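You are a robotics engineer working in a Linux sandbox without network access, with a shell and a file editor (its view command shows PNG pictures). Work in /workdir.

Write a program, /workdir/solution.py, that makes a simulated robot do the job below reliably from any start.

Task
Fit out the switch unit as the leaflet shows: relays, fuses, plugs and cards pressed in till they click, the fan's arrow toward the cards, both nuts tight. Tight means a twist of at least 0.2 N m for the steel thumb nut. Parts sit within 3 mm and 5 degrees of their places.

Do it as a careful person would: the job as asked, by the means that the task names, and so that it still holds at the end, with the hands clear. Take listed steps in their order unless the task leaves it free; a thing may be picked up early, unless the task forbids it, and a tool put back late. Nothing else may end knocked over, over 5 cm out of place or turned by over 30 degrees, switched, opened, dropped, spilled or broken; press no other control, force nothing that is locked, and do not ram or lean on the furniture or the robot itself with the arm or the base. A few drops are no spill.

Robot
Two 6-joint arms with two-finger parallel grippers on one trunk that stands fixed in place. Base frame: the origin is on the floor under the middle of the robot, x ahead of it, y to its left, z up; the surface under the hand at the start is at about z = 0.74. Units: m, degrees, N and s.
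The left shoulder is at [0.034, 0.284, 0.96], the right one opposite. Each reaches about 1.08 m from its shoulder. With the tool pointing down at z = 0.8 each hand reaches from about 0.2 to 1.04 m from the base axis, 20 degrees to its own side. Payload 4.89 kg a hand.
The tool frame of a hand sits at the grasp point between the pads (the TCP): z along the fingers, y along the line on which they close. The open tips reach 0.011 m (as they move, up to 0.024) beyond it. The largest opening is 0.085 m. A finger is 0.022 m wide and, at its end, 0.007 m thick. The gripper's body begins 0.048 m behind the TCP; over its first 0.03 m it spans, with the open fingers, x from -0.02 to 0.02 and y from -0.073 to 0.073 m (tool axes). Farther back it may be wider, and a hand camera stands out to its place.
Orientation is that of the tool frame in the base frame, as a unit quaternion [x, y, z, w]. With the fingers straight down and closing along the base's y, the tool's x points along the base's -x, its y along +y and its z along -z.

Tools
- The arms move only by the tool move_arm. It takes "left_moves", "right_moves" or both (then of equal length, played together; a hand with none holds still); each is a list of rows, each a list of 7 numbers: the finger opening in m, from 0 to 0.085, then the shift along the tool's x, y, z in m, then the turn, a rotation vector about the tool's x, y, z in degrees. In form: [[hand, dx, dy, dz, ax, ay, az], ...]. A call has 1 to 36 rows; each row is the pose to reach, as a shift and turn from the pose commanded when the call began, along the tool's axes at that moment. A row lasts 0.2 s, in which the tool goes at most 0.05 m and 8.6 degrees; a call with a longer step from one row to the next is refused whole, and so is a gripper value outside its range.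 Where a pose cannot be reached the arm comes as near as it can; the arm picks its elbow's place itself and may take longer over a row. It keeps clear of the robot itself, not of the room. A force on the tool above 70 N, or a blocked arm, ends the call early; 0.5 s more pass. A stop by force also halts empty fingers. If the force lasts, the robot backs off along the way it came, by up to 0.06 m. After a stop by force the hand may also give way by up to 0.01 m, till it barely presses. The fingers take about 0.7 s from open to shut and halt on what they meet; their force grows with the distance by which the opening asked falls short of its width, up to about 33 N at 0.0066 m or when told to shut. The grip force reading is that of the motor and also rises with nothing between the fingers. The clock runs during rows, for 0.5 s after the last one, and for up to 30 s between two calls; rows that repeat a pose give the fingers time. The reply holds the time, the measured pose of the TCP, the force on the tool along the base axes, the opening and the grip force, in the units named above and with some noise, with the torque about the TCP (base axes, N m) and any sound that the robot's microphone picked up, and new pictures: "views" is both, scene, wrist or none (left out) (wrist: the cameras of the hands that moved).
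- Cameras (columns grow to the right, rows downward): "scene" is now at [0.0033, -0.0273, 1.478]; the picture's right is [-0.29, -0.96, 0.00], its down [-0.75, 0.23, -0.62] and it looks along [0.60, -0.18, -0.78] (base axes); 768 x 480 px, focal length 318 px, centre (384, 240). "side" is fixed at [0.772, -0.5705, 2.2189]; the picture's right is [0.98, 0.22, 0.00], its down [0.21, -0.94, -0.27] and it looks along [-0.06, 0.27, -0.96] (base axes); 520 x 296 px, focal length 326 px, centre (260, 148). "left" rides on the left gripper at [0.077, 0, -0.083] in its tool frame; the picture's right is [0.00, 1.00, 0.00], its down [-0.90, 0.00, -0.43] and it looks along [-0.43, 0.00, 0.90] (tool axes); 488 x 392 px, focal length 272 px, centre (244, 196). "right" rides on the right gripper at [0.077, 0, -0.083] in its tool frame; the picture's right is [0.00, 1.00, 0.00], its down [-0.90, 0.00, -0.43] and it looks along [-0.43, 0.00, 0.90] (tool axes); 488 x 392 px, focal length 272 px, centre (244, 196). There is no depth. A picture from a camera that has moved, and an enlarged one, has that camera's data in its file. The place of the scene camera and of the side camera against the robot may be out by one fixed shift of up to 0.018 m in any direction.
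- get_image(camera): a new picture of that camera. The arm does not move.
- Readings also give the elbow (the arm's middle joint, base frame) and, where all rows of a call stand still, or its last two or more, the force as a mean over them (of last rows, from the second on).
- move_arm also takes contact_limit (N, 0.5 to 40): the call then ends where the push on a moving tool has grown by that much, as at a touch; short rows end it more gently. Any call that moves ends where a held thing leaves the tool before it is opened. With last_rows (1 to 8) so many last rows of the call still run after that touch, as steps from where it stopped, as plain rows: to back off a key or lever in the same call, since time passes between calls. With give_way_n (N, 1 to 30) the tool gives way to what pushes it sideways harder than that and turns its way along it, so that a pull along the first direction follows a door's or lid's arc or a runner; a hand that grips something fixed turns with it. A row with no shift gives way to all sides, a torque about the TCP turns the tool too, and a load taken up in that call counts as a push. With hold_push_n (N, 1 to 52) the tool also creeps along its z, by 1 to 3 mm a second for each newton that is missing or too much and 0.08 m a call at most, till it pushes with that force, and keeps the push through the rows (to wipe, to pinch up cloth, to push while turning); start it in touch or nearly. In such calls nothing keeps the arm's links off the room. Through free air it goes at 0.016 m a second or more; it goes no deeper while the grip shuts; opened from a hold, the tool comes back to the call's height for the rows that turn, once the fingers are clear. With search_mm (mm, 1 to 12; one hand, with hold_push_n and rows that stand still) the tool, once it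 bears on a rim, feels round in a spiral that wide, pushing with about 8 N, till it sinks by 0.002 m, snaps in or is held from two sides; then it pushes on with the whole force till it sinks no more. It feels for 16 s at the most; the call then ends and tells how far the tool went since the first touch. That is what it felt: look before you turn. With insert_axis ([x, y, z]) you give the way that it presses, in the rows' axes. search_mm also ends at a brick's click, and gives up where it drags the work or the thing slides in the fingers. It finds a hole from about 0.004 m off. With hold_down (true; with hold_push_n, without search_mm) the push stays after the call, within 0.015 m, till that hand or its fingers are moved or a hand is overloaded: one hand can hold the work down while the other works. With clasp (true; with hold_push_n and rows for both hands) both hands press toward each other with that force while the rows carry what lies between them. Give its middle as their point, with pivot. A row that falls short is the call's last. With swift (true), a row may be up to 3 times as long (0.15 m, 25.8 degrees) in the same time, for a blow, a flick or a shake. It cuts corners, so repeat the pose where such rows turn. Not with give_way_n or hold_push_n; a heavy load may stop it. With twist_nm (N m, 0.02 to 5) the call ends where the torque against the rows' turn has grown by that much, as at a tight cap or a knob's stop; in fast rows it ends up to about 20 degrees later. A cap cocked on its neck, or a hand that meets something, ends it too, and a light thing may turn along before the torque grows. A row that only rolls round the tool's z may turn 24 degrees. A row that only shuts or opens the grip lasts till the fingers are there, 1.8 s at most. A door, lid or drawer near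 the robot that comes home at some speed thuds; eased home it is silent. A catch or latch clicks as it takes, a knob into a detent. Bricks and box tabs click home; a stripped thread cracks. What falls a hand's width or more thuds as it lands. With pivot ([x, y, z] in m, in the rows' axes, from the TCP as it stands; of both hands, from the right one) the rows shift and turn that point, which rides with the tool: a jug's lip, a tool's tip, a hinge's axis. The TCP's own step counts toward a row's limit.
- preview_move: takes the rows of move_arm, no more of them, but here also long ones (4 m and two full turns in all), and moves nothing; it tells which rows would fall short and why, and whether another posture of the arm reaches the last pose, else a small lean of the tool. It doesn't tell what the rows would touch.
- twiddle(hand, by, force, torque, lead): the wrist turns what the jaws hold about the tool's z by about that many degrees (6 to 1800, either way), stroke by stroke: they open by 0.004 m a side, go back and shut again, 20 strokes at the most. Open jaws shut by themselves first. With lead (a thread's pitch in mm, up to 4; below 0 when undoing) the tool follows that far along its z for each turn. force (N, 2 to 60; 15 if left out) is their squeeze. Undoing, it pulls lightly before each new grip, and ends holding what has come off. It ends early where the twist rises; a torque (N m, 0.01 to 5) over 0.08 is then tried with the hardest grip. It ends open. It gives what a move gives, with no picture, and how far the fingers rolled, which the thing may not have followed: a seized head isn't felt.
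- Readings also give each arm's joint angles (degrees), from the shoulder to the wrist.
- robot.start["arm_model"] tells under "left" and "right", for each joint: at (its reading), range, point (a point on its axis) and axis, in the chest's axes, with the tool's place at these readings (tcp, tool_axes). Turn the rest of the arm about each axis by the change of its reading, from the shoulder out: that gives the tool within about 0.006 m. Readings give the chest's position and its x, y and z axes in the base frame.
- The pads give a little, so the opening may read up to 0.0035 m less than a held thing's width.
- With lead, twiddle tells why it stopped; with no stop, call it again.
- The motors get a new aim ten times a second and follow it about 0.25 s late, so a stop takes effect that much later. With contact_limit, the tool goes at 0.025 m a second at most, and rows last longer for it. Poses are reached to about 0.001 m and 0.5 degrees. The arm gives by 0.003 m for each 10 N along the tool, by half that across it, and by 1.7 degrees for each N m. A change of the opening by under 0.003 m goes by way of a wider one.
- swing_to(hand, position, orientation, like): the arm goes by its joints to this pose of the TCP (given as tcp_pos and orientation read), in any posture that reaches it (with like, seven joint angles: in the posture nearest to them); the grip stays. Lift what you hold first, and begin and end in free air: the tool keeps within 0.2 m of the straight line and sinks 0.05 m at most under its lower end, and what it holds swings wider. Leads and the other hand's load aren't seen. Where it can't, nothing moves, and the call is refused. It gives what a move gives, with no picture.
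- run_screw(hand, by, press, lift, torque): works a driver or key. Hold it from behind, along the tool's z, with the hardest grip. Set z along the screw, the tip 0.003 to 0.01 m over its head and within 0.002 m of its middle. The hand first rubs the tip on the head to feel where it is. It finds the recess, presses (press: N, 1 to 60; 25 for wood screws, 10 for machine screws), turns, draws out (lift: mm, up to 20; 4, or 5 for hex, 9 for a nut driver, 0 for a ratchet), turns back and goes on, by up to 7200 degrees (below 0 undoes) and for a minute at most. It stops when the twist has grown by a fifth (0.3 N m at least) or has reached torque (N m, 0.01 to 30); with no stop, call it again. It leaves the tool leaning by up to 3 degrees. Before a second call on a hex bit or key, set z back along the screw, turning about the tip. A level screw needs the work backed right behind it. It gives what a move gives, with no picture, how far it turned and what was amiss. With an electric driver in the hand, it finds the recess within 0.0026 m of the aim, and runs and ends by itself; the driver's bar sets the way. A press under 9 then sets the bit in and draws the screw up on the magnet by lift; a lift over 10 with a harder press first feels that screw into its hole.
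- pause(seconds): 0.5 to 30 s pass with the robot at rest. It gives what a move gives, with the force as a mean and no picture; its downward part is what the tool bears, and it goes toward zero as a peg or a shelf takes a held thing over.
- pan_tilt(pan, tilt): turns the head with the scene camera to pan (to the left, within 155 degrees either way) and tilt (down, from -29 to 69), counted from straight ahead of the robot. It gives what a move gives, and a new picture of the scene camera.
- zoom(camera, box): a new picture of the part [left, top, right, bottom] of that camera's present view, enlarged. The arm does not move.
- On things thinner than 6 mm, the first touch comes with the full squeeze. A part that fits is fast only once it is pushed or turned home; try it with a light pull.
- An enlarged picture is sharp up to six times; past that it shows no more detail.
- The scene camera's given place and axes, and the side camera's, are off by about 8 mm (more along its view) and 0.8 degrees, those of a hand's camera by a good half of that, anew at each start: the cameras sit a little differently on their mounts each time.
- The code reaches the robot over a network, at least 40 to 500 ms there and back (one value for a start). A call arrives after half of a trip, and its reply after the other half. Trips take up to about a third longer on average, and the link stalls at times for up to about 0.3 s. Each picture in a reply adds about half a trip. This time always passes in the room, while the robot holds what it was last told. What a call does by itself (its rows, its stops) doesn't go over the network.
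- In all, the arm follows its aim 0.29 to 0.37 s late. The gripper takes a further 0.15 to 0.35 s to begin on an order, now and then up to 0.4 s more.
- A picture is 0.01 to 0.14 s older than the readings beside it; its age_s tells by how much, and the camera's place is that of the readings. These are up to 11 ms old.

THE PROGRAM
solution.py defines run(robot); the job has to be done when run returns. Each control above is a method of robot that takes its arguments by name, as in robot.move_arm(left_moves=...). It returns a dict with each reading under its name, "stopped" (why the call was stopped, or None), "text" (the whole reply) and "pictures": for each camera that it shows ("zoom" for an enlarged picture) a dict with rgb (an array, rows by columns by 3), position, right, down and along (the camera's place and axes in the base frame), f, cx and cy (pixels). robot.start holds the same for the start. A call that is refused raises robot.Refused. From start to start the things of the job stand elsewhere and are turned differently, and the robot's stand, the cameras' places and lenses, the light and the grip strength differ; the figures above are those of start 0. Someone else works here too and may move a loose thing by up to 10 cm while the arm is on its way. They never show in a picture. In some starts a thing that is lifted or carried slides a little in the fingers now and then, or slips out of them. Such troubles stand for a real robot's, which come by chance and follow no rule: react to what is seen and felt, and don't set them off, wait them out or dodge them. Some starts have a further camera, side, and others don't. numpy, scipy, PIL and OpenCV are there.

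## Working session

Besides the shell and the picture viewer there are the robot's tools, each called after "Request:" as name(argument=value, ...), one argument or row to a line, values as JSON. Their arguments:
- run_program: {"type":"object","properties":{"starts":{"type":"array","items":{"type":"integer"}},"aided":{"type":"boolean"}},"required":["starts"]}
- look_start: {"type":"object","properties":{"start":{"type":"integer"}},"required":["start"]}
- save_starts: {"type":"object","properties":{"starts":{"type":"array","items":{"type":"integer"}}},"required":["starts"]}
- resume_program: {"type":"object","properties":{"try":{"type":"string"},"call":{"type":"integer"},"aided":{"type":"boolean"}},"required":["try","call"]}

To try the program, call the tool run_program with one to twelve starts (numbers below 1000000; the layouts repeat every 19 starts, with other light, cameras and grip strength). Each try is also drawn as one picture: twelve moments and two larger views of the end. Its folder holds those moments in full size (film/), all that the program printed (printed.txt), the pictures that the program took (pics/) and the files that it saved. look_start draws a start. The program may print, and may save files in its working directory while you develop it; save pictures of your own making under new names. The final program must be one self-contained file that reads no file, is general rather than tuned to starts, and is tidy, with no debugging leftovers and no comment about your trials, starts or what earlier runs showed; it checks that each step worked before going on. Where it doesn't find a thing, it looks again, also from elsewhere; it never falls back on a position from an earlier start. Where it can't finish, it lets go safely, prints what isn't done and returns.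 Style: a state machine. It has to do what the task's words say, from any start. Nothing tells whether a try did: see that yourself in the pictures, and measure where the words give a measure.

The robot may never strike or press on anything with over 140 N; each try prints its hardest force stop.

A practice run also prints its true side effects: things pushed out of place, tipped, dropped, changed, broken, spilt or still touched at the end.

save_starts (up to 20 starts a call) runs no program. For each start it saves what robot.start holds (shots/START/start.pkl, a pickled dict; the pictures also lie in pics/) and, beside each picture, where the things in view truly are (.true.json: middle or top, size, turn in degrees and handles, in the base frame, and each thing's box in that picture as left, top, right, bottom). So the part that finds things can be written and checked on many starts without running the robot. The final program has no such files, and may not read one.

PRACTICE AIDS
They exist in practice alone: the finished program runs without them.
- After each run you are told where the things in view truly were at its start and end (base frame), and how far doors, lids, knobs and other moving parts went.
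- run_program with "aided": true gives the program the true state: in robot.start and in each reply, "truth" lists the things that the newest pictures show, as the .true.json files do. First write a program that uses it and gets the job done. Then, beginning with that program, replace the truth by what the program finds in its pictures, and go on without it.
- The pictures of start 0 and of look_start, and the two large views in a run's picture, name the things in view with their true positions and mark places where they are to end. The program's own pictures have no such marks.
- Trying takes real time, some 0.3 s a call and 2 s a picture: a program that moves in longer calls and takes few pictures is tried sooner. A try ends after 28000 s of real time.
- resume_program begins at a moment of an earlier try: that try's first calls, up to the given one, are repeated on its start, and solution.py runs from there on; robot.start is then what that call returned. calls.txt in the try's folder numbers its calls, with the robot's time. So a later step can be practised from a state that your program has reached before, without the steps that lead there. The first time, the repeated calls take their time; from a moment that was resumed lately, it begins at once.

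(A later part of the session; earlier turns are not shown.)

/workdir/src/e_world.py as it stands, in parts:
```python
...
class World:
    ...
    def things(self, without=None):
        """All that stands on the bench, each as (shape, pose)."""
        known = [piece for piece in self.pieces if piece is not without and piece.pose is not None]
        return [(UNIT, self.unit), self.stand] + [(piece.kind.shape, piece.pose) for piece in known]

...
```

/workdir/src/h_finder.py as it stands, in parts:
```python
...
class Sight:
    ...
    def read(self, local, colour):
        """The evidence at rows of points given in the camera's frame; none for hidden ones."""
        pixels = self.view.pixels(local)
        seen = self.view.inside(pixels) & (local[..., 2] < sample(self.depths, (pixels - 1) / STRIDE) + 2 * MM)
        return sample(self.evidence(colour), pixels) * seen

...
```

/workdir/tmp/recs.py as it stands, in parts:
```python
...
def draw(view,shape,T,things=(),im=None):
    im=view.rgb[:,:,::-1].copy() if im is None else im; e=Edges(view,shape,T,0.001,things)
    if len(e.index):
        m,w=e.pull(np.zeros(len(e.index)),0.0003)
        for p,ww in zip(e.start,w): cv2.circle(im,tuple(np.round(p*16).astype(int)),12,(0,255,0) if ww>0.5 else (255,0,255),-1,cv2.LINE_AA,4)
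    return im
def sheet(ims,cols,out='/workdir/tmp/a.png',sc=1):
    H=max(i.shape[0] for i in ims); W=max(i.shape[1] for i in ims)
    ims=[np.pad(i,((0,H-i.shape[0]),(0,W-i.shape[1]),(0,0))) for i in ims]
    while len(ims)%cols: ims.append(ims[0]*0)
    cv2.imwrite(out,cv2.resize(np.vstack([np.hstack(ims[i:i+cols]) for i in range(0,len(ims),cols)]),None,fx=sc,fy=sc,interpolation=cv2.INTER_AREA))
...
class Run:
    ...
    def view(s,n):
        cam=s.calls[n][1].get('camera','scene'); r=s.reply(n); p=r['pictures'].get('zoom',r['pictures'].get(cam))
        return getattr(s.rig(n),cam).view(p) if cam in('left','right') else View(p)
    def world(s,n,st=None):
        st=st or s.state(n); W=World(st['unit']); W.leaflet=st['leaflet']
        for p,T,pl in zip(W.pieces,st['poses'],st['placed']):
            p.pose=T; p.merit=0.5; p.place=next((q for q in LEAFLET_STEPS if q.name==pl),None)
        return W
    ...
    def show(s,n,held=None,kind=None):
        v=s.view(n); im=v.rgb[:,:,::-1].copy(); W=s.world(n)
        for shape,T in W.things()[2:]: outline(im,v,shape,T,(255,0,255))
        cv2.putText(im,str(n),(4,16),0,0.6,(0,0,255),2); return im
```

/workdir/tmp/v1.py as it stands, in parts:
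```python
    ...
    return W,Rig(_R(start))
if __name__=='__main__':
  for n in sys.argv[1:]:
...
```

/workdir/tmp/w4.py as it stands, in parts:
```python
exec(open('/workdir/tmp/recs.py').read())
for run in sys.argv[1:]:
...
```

Request:
run_program(
  starts=[0,1,2,3,4,6,7,8,10,11,12,13],
  aided=true,
)

```text
start 0: the program ran to its end; ended at 447 s after 203 calls; force stops 11, the hardest at 99 N; side effects: none; picture: runs/014_start0/film.png
truly, at the start (base frame, m): black fan cassette middle [0.568, -0.233, 0.77], turned 25.0 degrees; grey air filter middle [0.661, -0.53, 0.774], turned -111.0 degrees; blue retaining bar middle [0.586, -0.647, 0.745], turned 36.0 degrees; orange relay middle [0.863, 0.016, 0.763], turned -25.0 degrees; blue relay middle [0.698, 0.31, 0.751], turned -95.0 degrees; orange relay middle [0.915, 0.175, 0.763], turned -118.0 degrees; blue relay middle [0.83, 0.218, 0.763], turned -147.0 degrees; orange blade fuse middle [0.985, 0.095, 0.744], turned 27.0 degrees; red blade fuse middle [0.551, -0.024, 0.744], turned -29.0 degrees; yellow blade fuse middle [0.568, 0.288, 0.744], turned 164.0 degrees; blue blade fuse middle [0.702, 0.054, 0.748], turned -84.0 degrees; long link plug middle [0.468, 0.199, 0.758], turned 13.0 degrees; short link plug middle [0.777, 0.043, 0.758], turned -61.0 degrees; medium link plug middle [0.563, 0.047, 0.758], turned -5.0 degrees; red plug-in card middle [0.687, -0.461, 0.789], turned -111.0 degrees; white plug-in card middle [0.674, -0.496, 0.789], turned -111.0 degrees
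truly, at the end (base frame, m): black fan cassette middle [0.568, -0.233, 0.77], turned 25.0 degrees; grey air filter middle [0.661, -0.53, 0.774], turned -111.0 degrees; blue retaining bar middle [0.586, -0.647, 0.745], turned 36.0 degrees; orange relay middle [0.863, 0.016, 0.763], turned -25.0 degrees; blue relay middle [0.698, 0.31, 0.751], turned -95.0 degrees; orange relay middle [0.915, 0.175, 0.763], turned -118.0 degrees; blue relay middle [0.83, 0.218, 0.763], turned -147.0 degrees; orange blade fuse middle [0.985, 0.095, 0.744], turned 27.0 degrees; red blade fuse middle [0.551, -0.024, 0.744], turned -29.0 degrees; yellow blade fuse middle [0.568, 0.288, 0.744], turned 164.0 degrees; blue blade fuse middle [0.702, 0.054, 0.748], turned -84.0 degrees; long link plug middle [0.468, 0.199, 0.758], turned 13.0 degrees; short link plug middle [0.777, 0.043, 0.758], turned -61.0 degrees; medium link plug middle [0.563, 0.047, 0.758], turned -5.0 degrees; red plug-in card middle [0.748, -0.027, 0.819], turned -90.0 degrees; white plug-in card middle [0.748, -0.061, 0.818], turned -90.0 degrees
card in slot 4: the purple card won't go in
card in slot 4: stopped in row 19 (right hand): the force on the tool passed its limit at 80 N (the readings are from after the stop); the commanded pose is now the measured one
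card in slot 4: stopped in row 3 (right hand): the force on the tool passed its limit at 70 N (the readings are from after the stop); the commanded pose is now the measured one
card in slot 4: stopped in row 5 (right hand): the force on the tool passed its limit at 71 N (the readings are from after the stop); the commanded pose is now the measured one
card in slot 4: stopped in row 3 (right hand): the force on the tool passed its limit at 70 N (the readings are from after the stop); the commanded pose is now the measured one
card in slot 4: stopped in row 8 (right hand): the force on the tool passed its limit at 70 N (the readings are from after the stop); the commanded pose is now the measured one
card in slot 4: stopped in row 3 (right hand): the force on the tool passed its limit at 70 N (the readings are from after the stop); the commanded pose is now the measured one
card in slot 4: stopped in row 8 (right hand): the force on the tool passed its limit at 70 N (the readings are from after the stop); the commanded pose is now the measured one
card in slot 4: stopped in row 3 (right hand): the force on the tool passed its limit at 70 N (the readings are from after the stop); the commanded pose is now the measured one
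card in slot 4: stopped in row 8 (right hand): the force on the tool passed its limit at 70 N (the readings are from after the stop); the commanded pose is now the measured one
card in slot 4: stopped in row 3 (right hand): the force on the tool passed its limit at 75 N (the readings are from after the stop); the commanded pose is now the measured one
finishing: stopped in row 2 (right hand): the force on the tool passed its limit at 99 N (the readings are from after the stop); the commanded pose is now the measured one
not done: card in slot 4, filter, fan, bar, left nut, right nut

start 1: the program ran to its end; ended at 1006 s after 387 calls; force stops 0; side effects: none; picture: runs/014_start1/film.png
truly, at the start (base frame, m): black fan cassette middle [0.465, 0.067, 0.77], turned -35.0 degrees; grey air filter middle [0.75, -0.194, 0.774], turned -93.0 degrees; blue retaining bar middle [0.637, -0.077, 0.745], turned -93.0 degrees; orange relay middle [0.436, 0.484, 0.763], turned -141.0 degrees; blue relay middle [0.879, 0.556, 0.763], turned 27.0 degrees; orange relay middle [0.535, 0.57, 0.763], turned -81.0 degrees; blue relay middle [0.559, 0.203, 0.763], turned 47.0 degrees; orange blade fuse middle [0.54, 0.649, 0.744], turned 74.0 degrees; red blade fuse middle [0.829, 0.367, 0.744], turned 153.0 degrees; yellow blade fuse middle [0.572, 0.344, 0.744], turned 63.0 degrees; blue blade fuse middle [0.705, 0.689, 0.744], turned 4.0 degrees; long link plug middle [0.788, 0.457, 0.758], turned 131.0 degrees; short link plug middle [0.873, 0.509, 0.758], turned 153.0 degrees; medium link plug middle [0.577, 0.464, 0.758], turned 101.0 degrees; red plug-in card middle [0.754, -0.121, 0.789], turned -93.0 degrees; white plug-in card middle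 [0.752, -0.158, 0.789], turned -93.0 degrees
truly, at the end (base frame, m): black fan cassette middle [0.747, 0.154, 0.802], turned -90.0 degrees; grey air filter middle [0.748, 0.104, 0.802], turned -90.0 degrees; blue retaining bar middle [0.776, 0.323, 0.851], turned -90.0 degrees; orange relay middle [0.436, 0.484, 0.763], turned -141.0 degrees; blue relay middle [0.879, 0.556, 0.763], turned 27.0 degrees; orange relay middle [0.535, 0.57, 0.763], turned -81.0 degrees; blue relay middle [0.559, 0.203, 0.763], turned 47.0 degrees; orange blade fuse middle [0.54, 0.649, 0.744], turned 74.0 degrees; yellow blade fuse middle [0.572, 0.344, 0.744], turned 63.0 degrees; blue blade fuse middle [0.705, 0.689, 0.744], turned 4.0 degrees; long link plug middle [0.647, 0.146, 0.792], turned 90.0 degrees; short link plug middle [0.647, 0.117, 0.793], turned 90.0 degrees; medium link plug middle [0.647, 0.088, 0.793], turned -90.0 degrees; red plug-in card middle [0.748, 0.373, 0.818], turned -90.0 degrees; white plug-in card middle [0.748, 0.339, 0.819], turned -90.0 degrees; yellow plug-in card middle [0.748, 0.305, 0.818], turned -90.0 degrees
the unit is fitted out

start 2: the program ran to its end; ended at 707 s after 192 calls; force stops 0; side effects: none; picture: runs/014_start2/film.png
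truly, at the start (base frame, m): black fan cassette middle [0.526, -0.329, 0.77], turned -61.0 degrees; grey air filter middle [0.766, -0.494, 0.774], turned -93.0 degrees; blue retaining bar middle [0.653, -0.404, 0.745], turned -72.0 degrees; orange relay middle [0.491, 0.215, 0.763], turned -91.0 degrees; blue relay middle [0.511, 0.137, 0.763], turned -14.0 degrees; orange relay middle [0.728, 0.153, 0.763], turned 19.0 degrees; blue relay middle [0.596, -0.009, 0.763], turned 1.0 degrees; orange blade fuse middle [0.698, 0.21, 0.744], turned 151.0 degrees; red blade fuse middle [0.544, 0.061, 0.744], turned -43.0 degrees; yellow blade fuse middle [0.565, 0.133, 0.744], turned 67.0 degrees; blue blade fuse middle [0.67, 0.369, 0.762], turned -95.0 degrees; long link plug middle [0.806, 0.168, 0.758], turned -155.0 degrees; short link plug middle [0.931, 0.309, 0.758], turned -36.0 degrees; medium link plug middle [0.854, 0.146, 0.758], turned 165.0 degrees; red plug-in card middle [0.769, -0.421, 0.789], turned -93.0 degrees; white plug-in card middle [0.768, -0.458, 0.789], turned -93.0 degrees
truly, at the end (base frame, m): black fan cassette middle [0.748, -0.146, 0.802], turned -90.0 degrees; grey air filter middle [0.748, -0.196, 0.802], turned -90.0 degrees; blue retaining bar middle [0.777, 0.021, 0.851], turned 90.0 degrees; orange relay middle [0.491, 0.215, 0.763], turned -91.0 degrees; blue relay middle [0.511, 0.137, 0.763], turned -14.0 degrees; orange relay middle [0.728, 0.153, 0.763], turned 19.0 degrees; blue relay middle [0.596, -0.009, 0.763], turned 1.0 degrees; orange blade fuse middle [0.698, 0.21, 0.744], turned 151.0 degrees; red blade fuse middle [0.544, 0.061, 0.744], turned -43.0 degrees; yellow blade fuse middle [0.565, 0.133, 0.744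], turned 67.0 degrees; blue blade fuse middle [0.67, 0.369, 0.762], turned -95.0 degrees; long link plug middle [0.806, 0.168, 0.758], turned -155.0 degrees; short link plug middle [0.931, 0.309, 0.758], turned -36.0 degrees; medium link plug middle [0.854, 0.146, 0.758], turned 165.0 degrees; red plug-in card middle [0.769, -0.421, 0.789], turned -93.0 degrees; white plug-in card middle [0.768, -0.458, 0.789], turned -93.0 degrees
the unit is fitted out

start 3: the program ran to its end; ended at 662 s after 213 calls; force stops 0; side effects: none; picture: runs/014_start3/film.png
truly, at the start (base frame, m): black fan cassette middle [0.452, -0.379, 0.77], turned 111.0 degrees; grey air filter middle [0.7, -0.553, 0.774], turned -94.0 degrees; blue retaining bar middle [0.597, -0.436, 0.745], turned -77.0 degrees; orange relay middle [0.827, 0.058, 0.763], turned 153.0 degrees; blue relay middle [0.783, 0.267, 0.763], turned -28.0 degrees; orange relay middle [0.779, 0.026, 0.763], turned 157.0 degrees; blue relay middle [0.486, 0.109, 0.763], turned 32.0 degrees; orange blade fuse middle [0.43, -0.011, 0.744], turned 50.0 degrees; red blade fuse middle [0.539, 0.003, 0.744], turned -178.0 degrees; yellow blade fuse middle [0.538, -0.057, 0.744], turned 111.0 degrees; blue blade fuse middle [0.554, 0.313, 0.744], turned -152.0 degrees; long link plug middle [0.495, 0.173, 0.758], turned -132.0 degrees; short link plug middle [0.517, 0.266, 0.758], turned -67.0 degrees; medium link plug middle [0.903, 0.086, 0.758], turned -81.0 degrees; red plug-in card middle [0.705, -0.48, 0.789], turned -94.0 degrees; white plug-in card middle [0.702, -0.517, 0.789], turned -94.0 degrees
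truly, at the end (base frame, m): black fan cassette middle [0.698, -0.246, 0.802], turned -90.0 degrees; grey air filter middle [0.698, -0.296, 0.802], turned -90.0 degrees; blue retaining bar middle [0.726, -0.077, 0.851], turned 90.0 degrees; orange relay middle [0.827, 0.058, 0.763], turned 153.0 degrees; blue relay middle [0.783, 0.267, 0.763], turned -28.0 degrees; orange relay middle [0.779, 0.026, 0.763], turned 157.0 degrees; blue relay middle [0.486, 0.109, 0.763], turned 32.0 degrees; orange blade fuse middle [0.43, -0.011, 0.744], turned 50.0 degrees; red blade fuse middle [0.539, 0.003, 0.744], turned -178.0 degrees; yellow blade fuse middle [0.538, -0.057, 0.744], turned 111.0 degrees; blue blade fuse middle [0.554, 0.313, 0.744], turned -152.0 degrees; long link plug middle [0.495, 0.173, 0.758], turned -132.0 degrees; short link plug middle [0.517, 0.266, 0.758], turned -67.0 degrees; medium link plug middle [0.903, 0.086, 0.758], turned -81.0 degrees; red plug-in card middle [0.705, -0.48, 0.789], turned -94.0 degrees; white plug-in card middle [0.702, -0.517, 0.789], turned -94.0 degrees
the unit is fitted out

start 4: the program ran to its end; ended at 611 s after 323 calls; force stops 11, the hardest at 97 N; side effects: none; picture: runs/014_start4/film.png
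truly, at the start (base frame, m): black fan cassette middle [0.728, -0.496, 0.77], turned -135.0 degrees; grey air filter middle [0.832, -0.385, 0.774], turned -90.0 degrees; blue retaining bar middle [0.692, -0.336, 0.745], turned -89.0 degrees; orange relay middle [0.867, 0.207, 0.763], turned -5.0 degrees; blue relay middle [0.637, 0.094, 0.763], turned 60.0 degrees; orange relay middle [0.941, 0.163, 0.763], turned -139.0 degrees; blue relay middle [0.588, 0.416, 0.763], turned 179.0 degrees; orange blade fuse middle [0.553, 0.038, 0.744], turned 24.0 degrees; red blade fuse middle [0.643, 0.409, 0.744], turned 152.0 degrees; yellow blade fuse middle [0.796, 0.202, 0.744], turned -88.0 degrees; blue blade fuse middle [0.636, 0.264, 0.744], turned 2.0 degrees; long link plug middle [0.896, 0.341, 0.758], turned -32.0 degrees; short link plug middle [0.572, 0.16, 0.758], turned -119.0 degrees; medium link plug middle [0.893, 0.409, 0.758], turned 30.0 degrees; red plug-in card middle [0.832, -0.312, 0.789], turned -90.0 degrees; white plug-in card middle [0.832, -0.349, 0.789], turned -90.0 degrees
truly, at the end (base frame, m): black fan cassette middle [0.728, -0.496, 0.77], turned -135.0 degrees; grey air filter middle [0.832, -0.385, 0.774], turned -90.0 degrees; blue retaining bar middle [0.692, -0.336, 0.745], turned -89.0 degrees; orange relay middle [0.867, 0.207, 0.763], turned -5.0 degrees; blue relay middle [0.637, 0.094, 0.763], turned 60.0 degrees; orange relay middle [0.941, 0.163, 0.763], turned -139.0 degrees; blue relay middle [0.588, 0.416, 0.763], turned 179.0 degrees; orange blade fuse middle [0.553, 0.038, 0.744], turned 24.0 degrees; red blade fuse middle [0.643, 0.409, 0.744], turned 152.0 degrees; yellow blade fuse middle [0.796, 0.202, 0.744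], turned -88.0 degrees; blue blade fuse middle [0.636, 0.264, 0.744], turned 2.0 degrees; long link plug middle [0.697, -0.104, 0.793], turned -90.0 degrees; short link plug middle [0.697, -0.133, 0.792], turned 90.0 degrees; medium link plug middle [0.697, -0.162, 0.792], turned -90.0 degrees; red plug-in card middle [0.798, 0.124, 0.819], turned -90.0 degrees; white plug-in card middle [0.348, -0.197, 0.747], turned -118.0 degrees
card in slot 2: the white card won't go in
card in slot 2: stopped in row 17 (right hand): the force on the tool passed its limit at 70 N (the readings are from after the stop); the commanded pose is now the measured one
card in slot 2: stopped in row 3 (right hand): the force on the tool passed its limit at 70 N (the readings are from after the stop); the commanded pose is now the measured one
card in slot 2: the hand has met something
card in slot 2: the hand has met something
card in slot 2: stopped in row 2 (right hand): the force on the tool passed its limit at 70 N (the readings are from after the stop); the commanded pose is now the measured one
card in slot 2: the hand has met something
card in slot 2: the hand has met something
card in slot 2: stopped in row 2 (right hand): the force on the tool passed its limit at 70 N (the readings are from after the stop); the commanded pose is now the measured one
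card in slot 2: stopped in row 2 (right hand): the force on the tool passed its limit at 70 N (the readings are from after the stop); the commanded pose is now the measured one
card in slot 2: the hand has met something
finishing: stopped in row 2 (right hand): the force on the tool passed its limit at 75 N (the readings are from after the stop); the commanded pose is now the measured one
not done: card in slot 2, card in slot 3, card in slot 4, filter, fan, bar, left nut, right nut

start 6: the program ran to its end; ended at 1348 s after 694 calls; force stops 0; side effects: none; picture: runs/014_start6/film.png
truly, at the start (base frame, m): black fan cassette middle [0.471, -0.273, 0.77], turned 78.0 degrees; grey air filter middle [0.716, -0.354, 0.774], turned -88.0 degrees; blue retaining bar middle [0.589, -0.297, 0.745], turned -93.0 degrees; orange relay middle [0.522, 0.415, 0.763], turned -20.0 degrees; blue relay middle [0.613, 0.508, 0.763], turned 65.0 degrees; orange relay middle [0.47, 0.144, 0.763], turned -132.0 degrees; blue relay middle [0.412, 0.25, 0.763], turned 131.0 degrees; orange blade fuse middle [0.892, 0.404, 0.744], turned 91.0 degrees; red blade fuse middle [0.644, 0.249, 0.749], turned -24.0 degrees; yellow blade fuse middle [0.54, 0.105, 0.744], turned -9.0 degrees; blue blade fuse middle [0.538, 0.175, 0.744], turned -144.0 degrees; long link plug middle [0.894, 0.29, 0.758], turned 140.0 degrees; short link plug middle [0.864, 0.35, 0.758], turned 138.0 degrees; medium link plug middle [0.845, 0.253, 0.758], turned 177.0 degrees; red plug-in card middle [0.713, -0.281, 0.789], turned -88.0 degrees; white plug-in card middle [0.715, -0.318, 0.789], turned -88.0 degrees
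truly, at the end (base frame, m): black fan cassette middle [0.698, -0.046, 0.802], turned -89.0 degrees; grey air filter middle [0.698, -0.096, 0.802], turned -90.0 degrees; blue retaining bar middle [0.727, 0.123, 0.851], turned -90.0 degrees; orange relay middle [0.522, 0.415, 0.763], turned -20.0 degrees; blue relay middle [0.613, 0.508, 0.763], turned 65.0 degrees; orange relay middle [0.47, 0.144, 0.763], turned -132.0 degrees; blue relay middle [0.412, 0.25, 0.763], turned 131.0 degrees; orange blade fuse middle [0.892, 0.404, 0.744], turned 91.0 degrees; red blade fuse middle [0.644, 0.249, 0.749], turned -24.0 degrees; yellow blade fuse middle [0.54, 0.105, 0.744], turned -9.0 degrees; blue blade fuse middle [0.538, 0.175, 0.744], turned -144.0 degrees; long link plug middle [0.894, 0.29, 0.758], turned 140.0 degrees; short link plug middle [0.864, 0.35, 0.758], turned 138.0 degrees; red plug-in card middle [0.713, -0.281, 0.789], turned -88.0 degrees; white plug-in card middle [0.715, -0.318, 0.789], turned -88.0 degrees; yellow plug-in card middle [0.71, -0.207, 0.789], turned -88.0 degrees
right nut: the nut is nowhere to be seen
right nut: the nut is nowhere to be seen
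right nut: the nut is nowhere to be seen
not done: right nut

start 7: the program ran to its end; ended at 1166 s after 616 calls; force stops 0; side effects: none; picture: runs/014_start7/film.png
truly, at the start (base frame, m): black fan cassette middle [0.461, -0.505, 0.77], turned 57.0 degrees; grey air filter middle [0.698, -0.417, 0.774], turned -101.0 degrees; blue retaining bar middle [0.613, -0.424, 0.745], turned -84.0 degrees; orange relay middle [0.707, 0.408, 0.763], turned -1.0 degrees; blue relay middle [0.364, 0.171, 0.763], turned -80.0 degrees; orange relay middle [0.854, 0.276, 0.763], turned 163.0 degrees; blue relay middle [0.542, -0.048, 0.763], turned 72.0 degrees; orange blade fuse middle [0.449, 0.102, 0.744], turned -51.0 degrees; red blade fuse middle [0.442, 0.277, 0.744], turned 119.0 degrees; yellow blade fuse middle [0.816, 0.1, 0.744], turned -123.0 degrees; blue blade fuse middle [0.477, -0.029, 0.744], turned -102.0 degrees; long link plug middle [0.802, 0.217, 0.758], turned -66.0 degrees; short link plug middle [0.628, 0.145, 0.758], turned -44.0 degrees; medium link plug middle [0.789, 0.267, 0.758], turned 76.0 degrees; red plug-in card middle [0.712, -0.344, 0.789], turned -101.0 degrees; white plug-in card middle [0.705, -0.381, 0.789], turned -101.0 degrees
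truly, at the end (base frame, m): black fan cassette middle [0.698, -0.146, 0.802], turned -90.0 degrees; grey air filter middle [0.698, -0.196, 0.802], turned 90.0 degrees; blue retaining bar middle [0.725, 0.022, 0.851], turned 90.0 degrees; orange relay middle [0.707, 0.408, 0.763], turned -1.0 degrees; blue relay middle [0.364, 0.171, 0.763], turned -80.0 degrees; orange relay middle [0.854, 0.276, 0.763], turned 163.0 degrees; blue relay middle [0.542, -0.048, 0.763], turned 72.0 degrees; orange blade fuse middle [0.449, 0.102, 0.744], turned -51.0 degrees; red blade fuse middle [0.442, 0.277, 0.744], turned 119.0 degrees; yellow blade fuse middle [0.816, 0.1, 0.744], turned -123.0 degrees; blue blade fuse middle [0.477, -0.029, 0.744], turned -102.0 degrees; long link plug middle [0.802, 0.217, 0.758], turned -66.0 degrees; short link plug middle [0.628, 0.145, 0.758], turned -44.0 degrees; medium link plug middle [0.789, 0.267, 0.758], turned 76.0 degrees; red plug-in card middle [0.712, -0.344, 0.789], turned -101.0 degrees; white plug-in card middle [0.705, -0.381, 0.789], turned -101.0 degrees
right nut: the nut is nowhere to be seen
right nut: the nut is nowhere to be seen
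right nut: the nut is nowhere to be seen
not done: right nut

start 8: the program ran to its end; ended at 437 s after 195 calls; force stops 11, the hardest at 95 N; side effects: none; picture: runs/014_start8/film.png
truly, at the start (base frame, m): black fan cassette middle [0.517, -0.059, 0.77], turned 178.0 degrees; grey air filter middle [0.776, -0.45, 0.774], turned -69.0 degrees; blue retaining bar middle [0.801, -0.515, 0.745], turned -177.0 degrees; orange relay middle [0.664, 0.144, 0.754], turned -92.0 degrees; blue relay middle [0.822, 0.141, 0.763], turned -97.0 degrees; orange relay middle [0.467, 0.068, 0.763], turned 154.0 degrees; blue relay middle [0.948, 0.127, 0.763], turned -113.0 degrees; orange blade fuse middle [0.601, 0.144, 0.744], turned 176.0 degrees; red blade fuse middle [0.46, 0.012, 0.744], turned 35.0 degrees; yellow blade fuse middle [0.511, 0.411, 0.744], turned -45.0 degrees; blue blade fuse middle [0.596, 0.333, 0.744], turned 176.0 degrees; long link plug middle [0.562, 0.03, 0.758], turned 116.0 degrees; short link plug middle [0.852, 0.392, 0.758], turned 48.0 degrees; medium link plug middle [0.422, 0.189, 0.758], turned -95.0 degrees; red plug-in card middle [0.75, -0.382, 0.789], turned -69.0 degrees; white plug-in card middle [0.763, -0.416, 0.789], turned -69.0 degrees
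truly, at the end (base frame, m): black fan cassette middle [0.517, -0.059, 0.77], turned 178.0 degrees; grey air filter middle [0.776, -0.45, 0.774], turned -69.0 degrees; blue retaining bar middle [0.801, -0.515, 0.745], turned -177.0 degrees; orange relay middle [0.664, 0.144, 0.754], turned -92.0 degrees; blue relay middle [0.822, 0.141, 0.763], turned -97.0 degrees; orange relay middle [0.467, 0.068, 0.763], turned 154.0 degrees; blue relay middle [0.948, 0.127, 0.763], turned -113.0 degrees; orange blade fuse middle [0.601, 0.144, 0.744], turned 176.0 degrees; red blade fuse middle [0.46, 0.012, 0.744], turned 35.0 degrees; yellow blade fuse middle [0.511, 0.411, 0.744], turned -45.0 degrees; blue blade fuse middle [0.596, 0.333, 0.744], turned 176.0 degrees; long link plug middle [0.562, 0.03, 0.758], turned 116.0 degrees; short link plug middle [0.852, 0.392, 0.758], turned 48.0 degrees; medium link plug middle [0.422, 0.189, 0.758], turned -95.0 degrees; red plug-in card middle [0.748, 0.073, 0.819], turned -90.0 degrees; white plug-in card middle [0.748, 0.039, 0.818], turned -90.0 degrees
card in slot 4: the purple card won't go in
card in slot 4: stopped in row 36 (right hand): the force on the tool passed its limit at 70 N (the readings are from after the stop); the commanded pose is now the measured one
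card in slot 4: stopped in row 3 (right hand): the force on the tool passed its limit at 70 N (the readings are from after the stop); the commanded pose is now the measured one
card in slot 4: the hand has met something
card in slot 4: the hand has met something
card in slot 4: the hand has met something
card in slot 4: the hand has met something
card in slot 4: stopped in row 2 (right hand): the force on the tool passed its limit at 95 N (the readings are from after the stop); the commanded pose is now the measured one
card in slot 4: the hand has met something
card in slot 4: the hand has met something
card in slot 4: the hand has met something
finishing: stopped in row 2 (right hand): the force on the tool passed its limit at 71 N (the readings are from after the stop); the commanded pose is now the measured one
not done: card in slot 4, filter, fan, bar, left nut, right nut

start 10: the program ran to its end; ended at 1161 s after 400 calls; force stops 0; side effects: none; picture: runs/014_start10/film.png
truly, at the start (base frame, m): black fan cassette middle [0.532, -0.115, 0.77], turned -141.0 degrees; grey air filter middle [0.755, -0.373, 0.774], turned -98.0 degrees; blue retaining bar middle [0.586, -0.427, 0.745], turned 179.0 degrees; orange relay middle [0.677, 0.226, 0.759], turned -89.0 degrees; blue relay middle [0.551, 0.223, 0.763], turned -27.0 degrees; orange relay middle [0.942, 0.346, 0.763], turned -155.0 degrees; blue relay middle [0.865, 0.179, 0.763], turned 113.0 degrees; orange blade fuse middle [0.567, 0.341, 0.744], turned 19.0 degrees; red blade fuse middle [0.85, 0.26, 0.744], turned 131.0 degrees; yellow blade fuse middle [0.815, 0.211, 0.744], turned 23.0 degrees; blue blade fuse middle [0.492, 0.28, 0.744], turned 122.0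 degrees; long link plug middle [0.847, 0.377, 0.758], turned 56.0 degrees; short link plug middle [0.546, 0.423, 0.758], turned 37.0 degrees; medium link plug middle [0.555, 0.174, 0.758], turned -104.0 degrees; red plug-in card middle [0.765, -0.301, 0.789], turned -98.0 degrees; white plug-in card middle [0.76, -0.337, 0.789], turned -98.0 degrees
truly, at the end (base frame, m): black fan cassette middle [0.748, -0.096, 0.802], turned -90.0 degrees; grey air filter middle [0.748, -0.146, 0.802], turned -90.0 degrees; blue retaining bar middle [0.777, 0.071, 0.851], turned -90.0 degrees; orange relay middle [0.677, 0.226, 0.759], turned -89.0 degrees; blue relay middle [0.551, 0.223, 0.763], turned -27.0 degrees; orange relay middle [0.942, 0.346, 0.763], turned -155.0 degrees; blue relay middle [0.865, 0.179, 0.763], turned 113.0 degrees; orange blade fuse middle [0.567, 0.341, 0.744], turned 19.0 degrees; red blade fuse middle [0.85, 0.26, 0.744], turned 131.0 degrees; yellow blade fuse middle [0.815, 0.211, 0.744], turned 23.0 degrees; blue blade fuse middle [0.492, 0.28, 0.744], turned 122.0 degrees; long link plug middle [0.647, -0.104, 0.792], turned 90.0 degrees; short link plug middle [0.647, -0.133, 0.792], turned -90.0 degrees; medium link plug middle [0.647, -0.162, 0.793], turned 90.0 degrees; red plug-in card middle [0.748, 0.123, 0.818], turned -90.0 degrees; white plug-in card middle [0.748, 0.089, 0.818], turned -90.0 degrees
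the unit is fitted out

start 11: the program ran to its end; ended at 1041 s after 405 calls; force stops 0; side effects: none; picture: runs/014_start11/film.png
truly, at the start (base frame, m): black fan cassette middle [0.473, -0.107, 0.77], turned 58.0 degrees; grey air filter middle [0.711, -0.369, 0.774], turned -97.0 degrees; blue retaining bar middle [0.438, -0.427, 0.745], turned -11.0 degrees; orange relay middle [0.849, 0.239, 0.763], turned -143.0 degrees; blue relay middle [0.468, 0.264, 0.763], turned -163.0 degrees; orange relay middle [0.581, 0.448, 0.763], turned -116.0 degrees; blue relay middle [0.446, 0.207, 0.763], turned -56.0 degrees; orange blade fuse middle [0.478, 0.016, 0.744], turned 40.0 degrees; red blade fuse middle [0.669, 0.203, 0.747], turned -149.0 degrees; yellow blade fuse middle [0.843, 0.337, 0.744], turned -112.0 degrees; blue blade fuse middle [0.582, 0.202, 0.744], turned -18.0 degrees; long link plug middle [0.878, 0.155, 0.758], turned 52.0 degrees; short link plug middle [0.418, 0.07, 0.758], turned 10.0 degrees; medium link plug middle [0.451, 0.359, 0.758], turned -166.0 degrees; red plug-in card middle [0.72, -0.296, 0.789], turned -97.0 degrees; white plug-in card middle [0.716, -0.333, 0.789], turned -97.0 degrees
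truly, at the end (base frame, m): black fan cassette middle [0.698, -0.096, 0.802], turned -90.0 degrees; grey air filter middle [0.698, -0.146, 0.802], turned -90.0 degrees; blue retaining bar middle [0.726, 0.073, 0.851], turned 90.0 degrees; orange relay middle [0.849, 0.239, 0.763], turned -143.0 degrees; blue relay middle [0.468, 0.264, 0.763], turned -163.0 degrees; orange relay middle [0.581, 0.448, 0.763], turned -116.0 degrees; blue relay middle [0.446, 0.207, 0.763], turned -56.0 degrees; orange blade fuse middle [0.478, 0.016, 0.744], turned 40.0 degrees; red blade fuse middle [0.669, 0.203, 0.747], turned -149.0 degrees; yellow blade fuse middle [0.843, 0.337, 0.744], turned -112.0 degrees; blue blade fuse middle [0.582, 0.202, 0.744], turned -18.0 degrees; long link plug middle [0.597, -0.104, 0.792], turned 90.0 degrees; short link plug middle [0.597, -0.133, 0.792], turned -90.0 degrees; medium link plug middle [0.597, -0.162, 0.793], turned 90.0 degrees; red plug-in card middle [0.698, 0.123, 0.819], turned -90.0 degrees; white plug-in card middle [0.698, 0.089, 0.819], turned -90.0 degrees
card in slot 1: the fingers have met something
the unit is fitted out

start 12: the program ran to its end; ended at 1314 s after 531 calls; force stops 0; side effects: none; picture: runs/014_start12/film.png
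truly, at the start (base frame, m): black fan cassette middle [0.652, -0.215, 0.77], turned -15.0 degrees; grey air filter middle [0.724, -0.438, 0.774], turned -86.0 degrees; blue retaining bar middle [0.557, -0.486, 0.745], turned 68.0 degrees; orange relay middle [0.455, 0.38, 0.763], turned 39.0 degrees; blue relay middle [0.466, 0.155, 0.763], turned -158.0 degrees; orange relay middle [0.871, 0.204, 0.763], turned 161.0 degrees; blue relay middle [0.823, 0.19, 0.763], turned 123.0 degrees; orange blade fuse middle [0.5, 0.091, 0.744], turned 171.0 degrees; red blade fuse middle [0.527, 0.301, 0.744], turned -166.0 degrees; yellow blade fuse middle [0.702, 0.205, 0.747], turned -81.0 degrees; blue blade fuse middle [0.61, 0.357, 0.744], turned 106.0 degrees; long link plug middle [0.597, 0.014, 0.758], turned -167.0 degrees; short link plug middle [0.554, 0.098, 0.758], turned 168.0 degrees; medium link plug middle [0.946, 0.345, 0.758], turned -159.0 degrees; red plug-in card middle [0.719, -0.365, 0.789], turned -86.0 degrees; white plug-in card middle [0.721, -0.401, 0.789], turned -86.0 degrees
truly, at the end (base frame, m): black fan cassette middle [0.748, -0.096, 0.802], turned -90.0 degrees; grey air filter middle [0.748, -0.146, 0.802], turned -90.0 degrees; blue retaining bar middle [0.777, 0.073, 0.851], turned -90.0 degrees; orange relay middle [0.455, 0.38, 0.763], turned 39.0 degrees; blue relay middle [0.466, 0.155, 0.763], turned -158.0 degrees; orange relay middle [0.871, 0.204, 0.763], turned 161.0 degrees; blue relay middle [0.823, 0.19, 0.763], turned 123.0 degrees; orange blade fuse middle [0.5, 0.091, 0.744], turned 171.0 degrees; red blade fuse middle [0.527, 0.301, 0.744], turned -166.0 degrees; yellow blade fuse middle [0.702, 0.205, 0.747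], turned -81.0 degrees; blue blade fuse middle [0.61, 0.357, 0.744], turned 106.0 degrees; long link plug middle [0.647, -0.105, 0.793], turned -90.0 degrees; short link plug middle [0.647, -0.133, 0.792], turned -90.0 degrees; medium link plug middle [0.647, -0.162, 0.792], turned 90.0 degrees; red plug-in card middle [0.748, 0.123, 0.819], turned -89.0 degrees; white plug-in card middle [0.748, 0.089, 0.818], turned -90.0 degrees
fan: the fan won't go in
left nut: no grip reaches the nut
left nut: no grip reaches the nut
left nut: no grip reaches the nut
left nut: no grip reaches the nut
left nut: no grip reaches the nut
left nut: no grip reaches the nut
the unit is fitted out

start 13: the program ran to its end; ended at 706 s after 195 calls; force stops 0; side effects: none; picture: runs/014_start13/film.png
truly, at the start (base frame, m): black fan cassette middle [0.864, -0.381, 0.77], turned -152.0 degrees; grey air filter middle [0.69, -0.417, 0.774], turned -110.0 degrees; blue retaining bar middle [0.417, -0.249, 0.745], turned 104.0 degrees; orange relay middle [0.867, 0.168, 0.763], turned 40.0 degrees; blue relay middle [0.876, 0.231, 0.763], turned 12.0 degrees; orange relay middle [0.524, 0.29, 0.763], turned -125.0 degrees; blue relay middle [0.899, 0.412, 0.763], turned -6.0 degrees; orange blade fuse middle [0.956, 0.175, 0.744], turned -145.0 degrees; red blade fuse middle [0.601, 0.399, 0.744], turned -83.0 degrees; yellow blade fuse middle [0.823, -0.05, 0.744], turned 179.0 degrees; blue blade fuse middle [0.519, 0.093, 0.744], turned -30.0 degrees; long link plug middle [0.507, 0.403, 0.758], turned 125.0 degrees; short link plug middle [0.591, 0.141, 0.758], turned 37.0 degrees; medium link plug middle [0.682, 0.224, 0.747], turned 135.0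 degrees; red plug-in card middle [0.715, -0.348, 0.789], turned -110.0 degrees; white plug-in card middle [0.703, -0.383, 0.789], turned -110.0 degrees
truly, at the end (base frame, m): black fan cassette middle [0.748, -0.096, 0.802], turned -90.0 degrees; grey air filter middle [0.748, -0.146, 0.802], turned -90.0 degrees; blue retaining bar middle [0.777, 0.072, 0.851], turned 90.0 degrees; orange relay middle [0.867, 0.168, 0.763], turned 40.0 degrees; blue relay middle [0.876, 0.231, 0.763], turned 12.0 degrees; orange relay middle [0.524, 0.29, 0.763], turned -125.0 degrees; blue relay middle [0.899, 0.412, 0.763], turned -6.0 degrees; orange blade fuse middle [0.956, 0.175, 0.744], turned -145.0 degrees; red blade fuse middle [0.601, 0.399, 0.744], turned -83.0 degrees; yellow blade fuse middle [0.823, -0.05, 0.744], turned 179.0 degrees; blue blade fuse middle [0.519, 0.093, 0.744], turned -30.0 degrees; long link plug middle [0.507, 0.403, 0.758], turned 125.0 degrees; short link plug middle [0.591, 0.141, 0.758], turned 37.0 degrees; medium link plug middle [0.682, 0.224, 0.747], turned 135.0 degrees; red plug-in card middle [0.715, -0.348, 0.789], turned -110.0 degrees; white plug-in card middle [0.703, -0.383, 0.789], turned -110.0 degrees
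the unit is fitted out
```

```bash
cd /workdir; for s in 0 4 8; do echo "== $s"; awk '/INSPECT card/{f=1} f' runs/014_start$s/log.txt | grep -v -E 'hover|seen|gripped|found' | cut -c1-170 | awk '/RECOVER/{c++} c<2' | tail -32; done
```

```text
== 0
[133]   measure same q0.63 [ 0.1 -0.0 0.1][-0.1 0.1 0.1]  prior E?
[137]   lined up [-0.1 0.5 70.6][-0.2 -0.0 0.3] F[0.6, -0.2, 0.2] w 11.9 t=237.4
[138]   lowered [-0.3 -0.9 5.4][-0.2 0.1 0.3] F[0.1, 1.6, -0.6] w 11.9 t=243.0
[139]   ! move_arm heard: snap
[139]   searched [-0.4 -0.7 0.7][-0.3 0.5 0.0] F[0.5, -0.4, 0.2] w 11.9 t=250.7
[140]   pressed [-0.7 -0.5 0.4][-0.4 0.5 -0.1] F[-2.6, -1.3, 21.6] w 11.9 t=253.2
[143]   standing n1 [0.2 0.2 0.1] a0.9 q0.73 E?
[143] INSPECT card in slot 4 purple card t=257.0 cpu=44 mem=281
[147]   plan purple card 0.3 right lean 0 w 12+16 skew 0 
[155]   measure same q0.61 [0.2 0.3 0.1][-0.6 0.9 0.4]  prior E?
[157]   measure same q0.60 [0.1 0.0 0.1][-0.2 0.1 0.0]  prior E?
[161]   lined up [-0.3 1.7 69.4][ 0.0 -0.1 -0.2] F[-0.3, -0.7, -0.2] w 12.3 t=280.4
[162]   lowered [-0.3 1.7 55.9][ 0.4 -0.1 -0.2] F[-0.8, 0.7, 0.0] w 12.3 t=282.5
[163]   searched [ 0.0 -0.4 50.9][ 0.6 0.5 -2.1] F[-1.7, 1.8, 8.1] w 12.3 t=299.8
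[164]   lowered [-0.5 -0.4 50.8][ 0.6 0.5 -2.6] F[-0.1, 3.2, 2.3] w 12.3 t=301.1
[165]   searched [-1.9 -2.8 49.3][ 1.0 0.6 -5.2] F[1.0, 1.8, 8.2] w 12.3 t=318.4
[166]   lowered [-2.4 -3.0 49.4][ 0.9 0.9 -5.8] F[1.3, 2.3, 1.6] w 12.3 t=319.6
[167]   searched [ 0.3 -5.5 47.7][ 1.0 -1.5 -3.1] F[2.0, -0.3, 7.0] w 12.3 t=336.9
[168]   pressed [-1.1 -6.1 46.4][ 1.1 -1.2 -3.7] F[-2.8, 2.4, 4.2] w 12.3 t=339.8
[171]   measure same q0.26 [-0.1 -0.2 0.1][ 0.0 -0.8 -0.0]  prior E?
[173]   lined up [-0.6 0.2 69.2][ 0.1 0.2 -0.3] F[0.2, -0.1, 0.3] w 12.3 t=345.0
[174]   lowered [-0.9 -0.1 49.6][ 0.2 0.2 -0.3] F[0.2, -0.5, 0.6] w 12.3 t=347.3
[175]   searched [ 1.4 0.0 45.7][ 4.9 -0.2 3.9] F[0.0, -0.8, 8.6] w 12.3 t=364.6
[176]   lowered [ 0.9 -0.5 45.8][ 4.6 -0.0 3.9] F[0.0, 0.4, 1.6] w 12.3 t=365.8
[177]   searched [ 1.8 -4.4 43.7][4.6 0.1 5.4] F[-0.9, 0.0, 6.5] w 12.3 t=383.1
[178]   lowered [ 2.1 -4.7 43.6][ 4.5 -0.2 5.7] F[-0.6, 0.0, 1.8] w 12.3 t=384.3
[179]   searched [ 3.3 -2.8 43.4][4.6 0.3 4.8] F[-2.0, 1.5, 6.4] w 12.3 t=401.6
[180]   pressed [ 2.4 -4.6 40.4][5.2 0.2 3.5] F[-3.0, 0.2, 1.6] w 12.3 t=404.7
[181] SETBACK the purple card won't go in
[181] RECOVER card in slot 4 purple card t=406.0 cpu=46 mem=281
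[183]   ! move_arm stops so far: 1, the hardest at 80 N; stopped in row 19 (right hand): the force on the tool passed its limit at 80 N (the readings are from after the s
[183] SETBACK stopped in row 19 (right hand): the force on the tool passed its limit at 80 N (the readings are from after the stop); the commanded pose is now the measure
== 4
[242] INSPECT card in slot 1 red card t=415.2 cpu=56 mem=325
[247]   plan red card 2.3 right lean 15 w 12+9 skew 0 
[255]   measure same q0.66 [0.7 0.3 0.4][-0.3 0.4 0.1]  prior E[-0.3 -0.1 -0.0] tilt 0/0 yaw -90/-90
[257]   measure same q0.68 [-0.1 0.2 0.1][-0.1 0.3 -0.0]  prior E[ 0.4 -0.1 0.3] tilt 0/1 yaw -90/-90
[261]   lined up [ 0.3 0.7 69.8][-0.3 -0.3 0.3] F[0.4, 0.8, -0.2] w 12.0 t=447.7
[262]   lowered [-0.1 -0.0 53.5][-0.4 -0.2 0.3] F[0.4, 0.9, -0.8] w 12.0 t=449.9
[263]   ! move_arm heard: snap
[263]   searched [-0.2 -0.2 0.1][ 0.1 -0.3 -0.2] F[1.3, 0.3, 1.9] w 12.0 t=454.0
[264]   pressed [-0.2 -0.2 0.1][ 0.2 -0.3 -0.2] F[-1.2, -2.1, 16.9] w 12.0 t=456.6
[267]   standing n1 [ 0.1 0.3 -0.5] a0.3 q0.68 E[ 0.2 -0.6 -1.5] tilt 0/1 yaw -90/-90
[267] INSPECT card in slot 2 white card t=460.4 cpu=58 mem=325
[271]   plan white card 1.2 right lean 15 w 12+16 skew 0 
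[278]   measure same q0.69 [0.0 0.2 0.1][-0.3 0.2 0.1]  prior E[ 0.3 -0.7 0.1] tilt 0/1 yaw -90/-90
[280]   measure same q0.59 [ 0.0 -0.1 0.1][ 0.1 -1.0 -0.1]  prior E[-2.4 0.4 -5.6] tilt 0/2 yaw -90/-90
[284]   lined up [ 0.3 -1.1 69.0][-0.2 -0.2 -0.2] F[1.0, 0.0, -1.1] w 12.1 t=486.0
[285]   lowered [ 0.3 -1.0 64.7][-0.2 -0.2 -0.2] F[0.7, -0.1, 0.9] w 12.1 t=487.6
[286]   searched [-0.3 -0.3 62.1][-0.1 -0.2 0.0] F[0.6, -0.3, 6.3] w 12.1 t=504.9
[287]   lowered [-0.9 1.4 61.4][ 0.1 -0.2 0.5] F[2.0, 0.8, 0.9] w 12.1 t=506.2
[288]   searched [-1.3 0.8 61.4][ 0.7 -0.5 1.9] F[4.6, -1.1, 8.8] w 12.1 t=523.6
[289]   pressed [-2.3 4.9 59.4][ 1.2 -0.1 1.0] F[4.7, 0.8, 1.5] w 12.1 t=527.6
[292]   measure same q0.54 [ 0.3 -0.1 0.0][ 0.2 -0.8 -0.3]  prior E[-7.3 1.0 -6.1] tilt 0/10 yaw -90/-90
[296]   lined up [-1.1 0.1 69.4][0.2 0.2 0.3] F[0.0, 0.6, -0.1] w 12.1 t=535.1
[297]   lowered [-1.2 0.1 66.9][0.2 0.2 0.3] F[0.8, 0.3, 2.1] w 12.1 t=536.6
[298]   searched [-3.3 -2.2 65.0][-1.0 -0.8 -1.0] F[0.5, -2.8, 8.5] w 12.1 t=554.0
[299]   lowered [-3.8 -1.7 64.9][-0.9 -0.8 -1.1] F[1.4, -0.6, 1.9] w 12.5 t=555.2
[300]   searched [-4.1 -1.7 64.2][-0.9 -0.1 1.0] F[1.8, -0.1, 7.7] w 11.9 t=572.6
[301] SETBACK the white card won't go in
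[301] RECOVER card in slot 2 white card t=573.8 cpu=60 mem=325
[303]   ! move_arm stops so far: 1, the hardest at 70 N; stopped in row 17 (right hand): the force on the tool passed its limit at 70 N (the readings are from after the s
[303] SETBACK stopped in row 17 (right hand): the force on the tool passed its limit at 70 N (the readings are from after the stop); the commanded pose is now the measure
== 8
[123]   measure same q0.68 [-0.0 0.1 0.0][-0.1 0.2 -0.0]  prior E?
[127]   lined up [-0.4 0.7 69.1][0.3 0.0 0.3] F[-0.3, -1.0, 0.2] w 11.7 t=233.4
[128]   lowered [-0.0 0.0 4.4][0.3 0.0 0.3] F[-0.9, -0.2, -1.3] w 11.7 t=238.9
[129]   ! move_arm heard: snap
[129]   searched [ 0.1 -0.2 -0.5][ 0.3 -0.1 0.3] F[1.0, -0.5, 1.2] w 11.7 t=246.3
[130]   pressed [-0.2 0.1 -0.8][ 0.2 -0.1 0.2] F[-2.0, -1.3, 18.3] w 11.7 t=248.7
[133]   standing n1 [-0.2 0.2 -0.6] a0.6 q0.72 E?
[133] INSPECT card in slot 4 purple card t=252.5 cpu=44 mem=308
[137]   plan purple card 0.3 right lean 0 w 12+16 skew 0 
[145]   measure same q0.55 [0.5 0.2 0.2][-0.7 0.3 0.2]  prior E?
[147]   measure same q0.65 [0.2 0.1 0.1][-0.2 0.3 -0.0]  prior E?
[151]   lined up [ 0.3 0.9 69.3][ 0.0 0.2 -0.3] F[0.0, 0.3, -0.8] w 11.8 t=276.6
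[152]   lowered [-0.2 1.0 55.6][ 0.1 0.2 -0.2] F[0.7, 0.6, 1.3] w 11.8 t=278.8
[153]   searched [-1.9 2.8 50.3][ 3.6 -1.0 1.7] F[-0.3, 0.3, 1.3] w 11.8 t=292.4
[154]   lowered [-1.8 2.9 50.3][ 3.7 -1.1 1.7] F[0.3, 0.0, 0.4] w 11.8 t=293.5
[155]   searched [-0.8 -1.1 45.8][ 4.2 -0.9 2.5] F[-0.5, 1.5, 7.5] w 11.8 t=310.8
[156]   lowered [-0.9 -1.1 45.7][ 4.5 -0.9 2.4] F[0.9, -0.2, 2.3] w 11.8 t=312.1
[157]   searched [-0.5 -2.0 34.6][13.0 -1.2 -0.2] F[-5.8, 1.0, 13.1] w 11.8 t=329.6
[158]   pressed [-0.4 -2.7 30.7][14.0 -1.4 -0.2] F[-3.2, -0.6, 2.5] w 11.8 t=333.5
[161]   measure same q0.22 [ 0.0 -0.2 0.0][ 0.3 -1.0 -0.1]  prior E?
[165]   lined up [ 0.9 0.3 69.1][-0.1 -0.2 -0.1] F[-0.2, 0.8, -0.6] w 11.8 t=342.0
[166]   lowered [-0.1 0.7 46.2][-0.0 -0.1 -0.1] F[-0.7, 0.6, 0.6] w 11.8 t=344.5
[167]   searched [ 0.3 -4.7 43.8][ 0.8 -0.1 0.7] F[-0.5, 2.0, 4.8] w 11.8 t=361.8
[168]   lowered [ 1.0 -5.6 43.5][0.7 0.1 1.5] F[1.0, 0.7, 1.4] w 11.8 t=363.0
[169]   searched [ 2.1 -6.7 35.8][7.7 0.8 2.5] F[-0.6, 1.1, 0.3] w 11.8 t=379.1
[170]   lowered [ 1.9 -6.5 35.6][7.9 0.8 2.5] F[0.3, 0.1, 0.6] w 11.8 t=380.3
[171]   searched [ 0.8 3.2 30.8][16.9 0.8 3.1] F[-0.7, 0.2, 1.5] w 11.8 t=394.4
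[172]   pressed [ 0.6 4.0 30.7][17.4 0.7 2.9] F[-1.6, -0.7, 2.4] w 11.8 t=397.6
[173] SETBACK the purple card won't go in
[173] RECOVER card in slot 4 purple card t=399.1 cpu=46 mem=308
[175]   ! move_arm stops so far: 1, the hardest at 70 N; stopped in row 36 (right hand): the force on the tool passed its limit at 70 N (the readings are from after the s
[175] SETBACK stopped in row 36 (right hand): the force on the tool passed its limit at 70 N (the readings are from after the stop); the commanded pose is now the measure
```

```bash
cd /workdir && cat > tmp/w5.py <<'EOF'
exec(open('/workdir/tmp/recs.py').read())
def inhand(R,n):
    st=[e[2] for e in R.logs if e[1]=='measure' and e[2]['n']==n][0]
    v=R.view(n); W=R.world(0,st); k=W.pieces[st['piece']].kind
    im=draw(v,k.shape,v.tool@st['held'],W.things()); cv2.putText(im,str(n),(4,16),0,0.6,(0,0,255),2); return im
if __name__=='__main__':
  ims=[]
  for a in sys.argv[1:]:
    run,ns=a.split(':'); R=Run(run)
    for n in map(int,ns.split(',')):
        try: ims.append(inhand(R,n))
        except IndexError: ims.append(R.show(n))
  sheet(ims,3)
EOF
export OMP_NUM_THREADS=1 OPENBLAS_NUM_THREADS=1; python3 tmp/w5.py 014_start0:133,157,171 014_start8:147,161 014_start4:278,280,292,257; grep -h -A1 'lined up' runs/014_start*/log.txt | grep -B1 lowered | grep -A1 -E 'lined up \[ *[-0-9.]+ +[-0-9.]+ +(69|70|68)' | grep lowered | cut -c1-40 | tr '\n' ' '
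```

```text
[88]   lowered [-1.2 0.2 55.7][-0.4 0.2  [114]   lowered [-0.2 -0.6 5.5][ 0.0 -0. [138]   lowered [-0.3 -0.9 5.4][-0.2 0.1 [162]   lowered [-0.3 1.7 55.9][ 0.4 -0. [174]   lowered [-0.9 -0.1 49.6][ 0.2 0. [177]   lowered [0.8 0.2 4.7][ 0.0 -0.4  [204]   lowered [-0.2 -0.2 5.1][ 0.3 0.5 [230]   lowered [0.5 0.1 4.8][-0.1 0.2 - [253]   lowered [ 0.1 -0.7 4.8][-0.2 -0. [172]   lowered [-0.3 -0.7 54.4][0.2 0.3 [196]   lowered [-0.2 -0.9 5.5][-0.3 -0. [219]   lowered [ 0.0 0.4 53.8][-0.0 -0. [245]   lowered [ 0.2 0.1 53.0][ 0.0 -0. [199]   lowered [-0.2 -0.9 53.5][-0.3 0. [219]   lowered [-0.3 -0.4 53.8][-0.1 0. [242]   lowered [-0.6 0.3 5.3][ 0.0 -0.1 [265]   lowered [ 0.2 -0.1 4.8][ 0.1 -0. [152]   lowered [-0.5 0.5 5.7][0.1 0.1 0 [175]   lowered [ 0.0 -0.5 5.3][0.3 0.0  [199]   lowered [-0.2 -0.5 53.5][-0.0 0. [225]   lowered [-0.5 -0.0 53.9][-0.0 0. [262]   lowered [-0.1 -0.0 53.5][-0.4 -0 [285]   lowered [ 0.3 -1.0 64.7][-0.2 -0 [297]   lowered [-1.2 0.1 66.9][0.2 0.2  [78]   lowered [ 2.5 0.1 54.7][-0.1 -0.3 [104]   lowered [ 0.2 -1.0 53.6][ 0.0 -0 [128]   lowered [-0.0 0.0 4.4][0.3 0.0 0 [152]   lowered [-0.2 1.0 55.6][ 0.1 0.2 [166]   lowered [-0.1 0.7 46.2][-0.0 -0. 
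```

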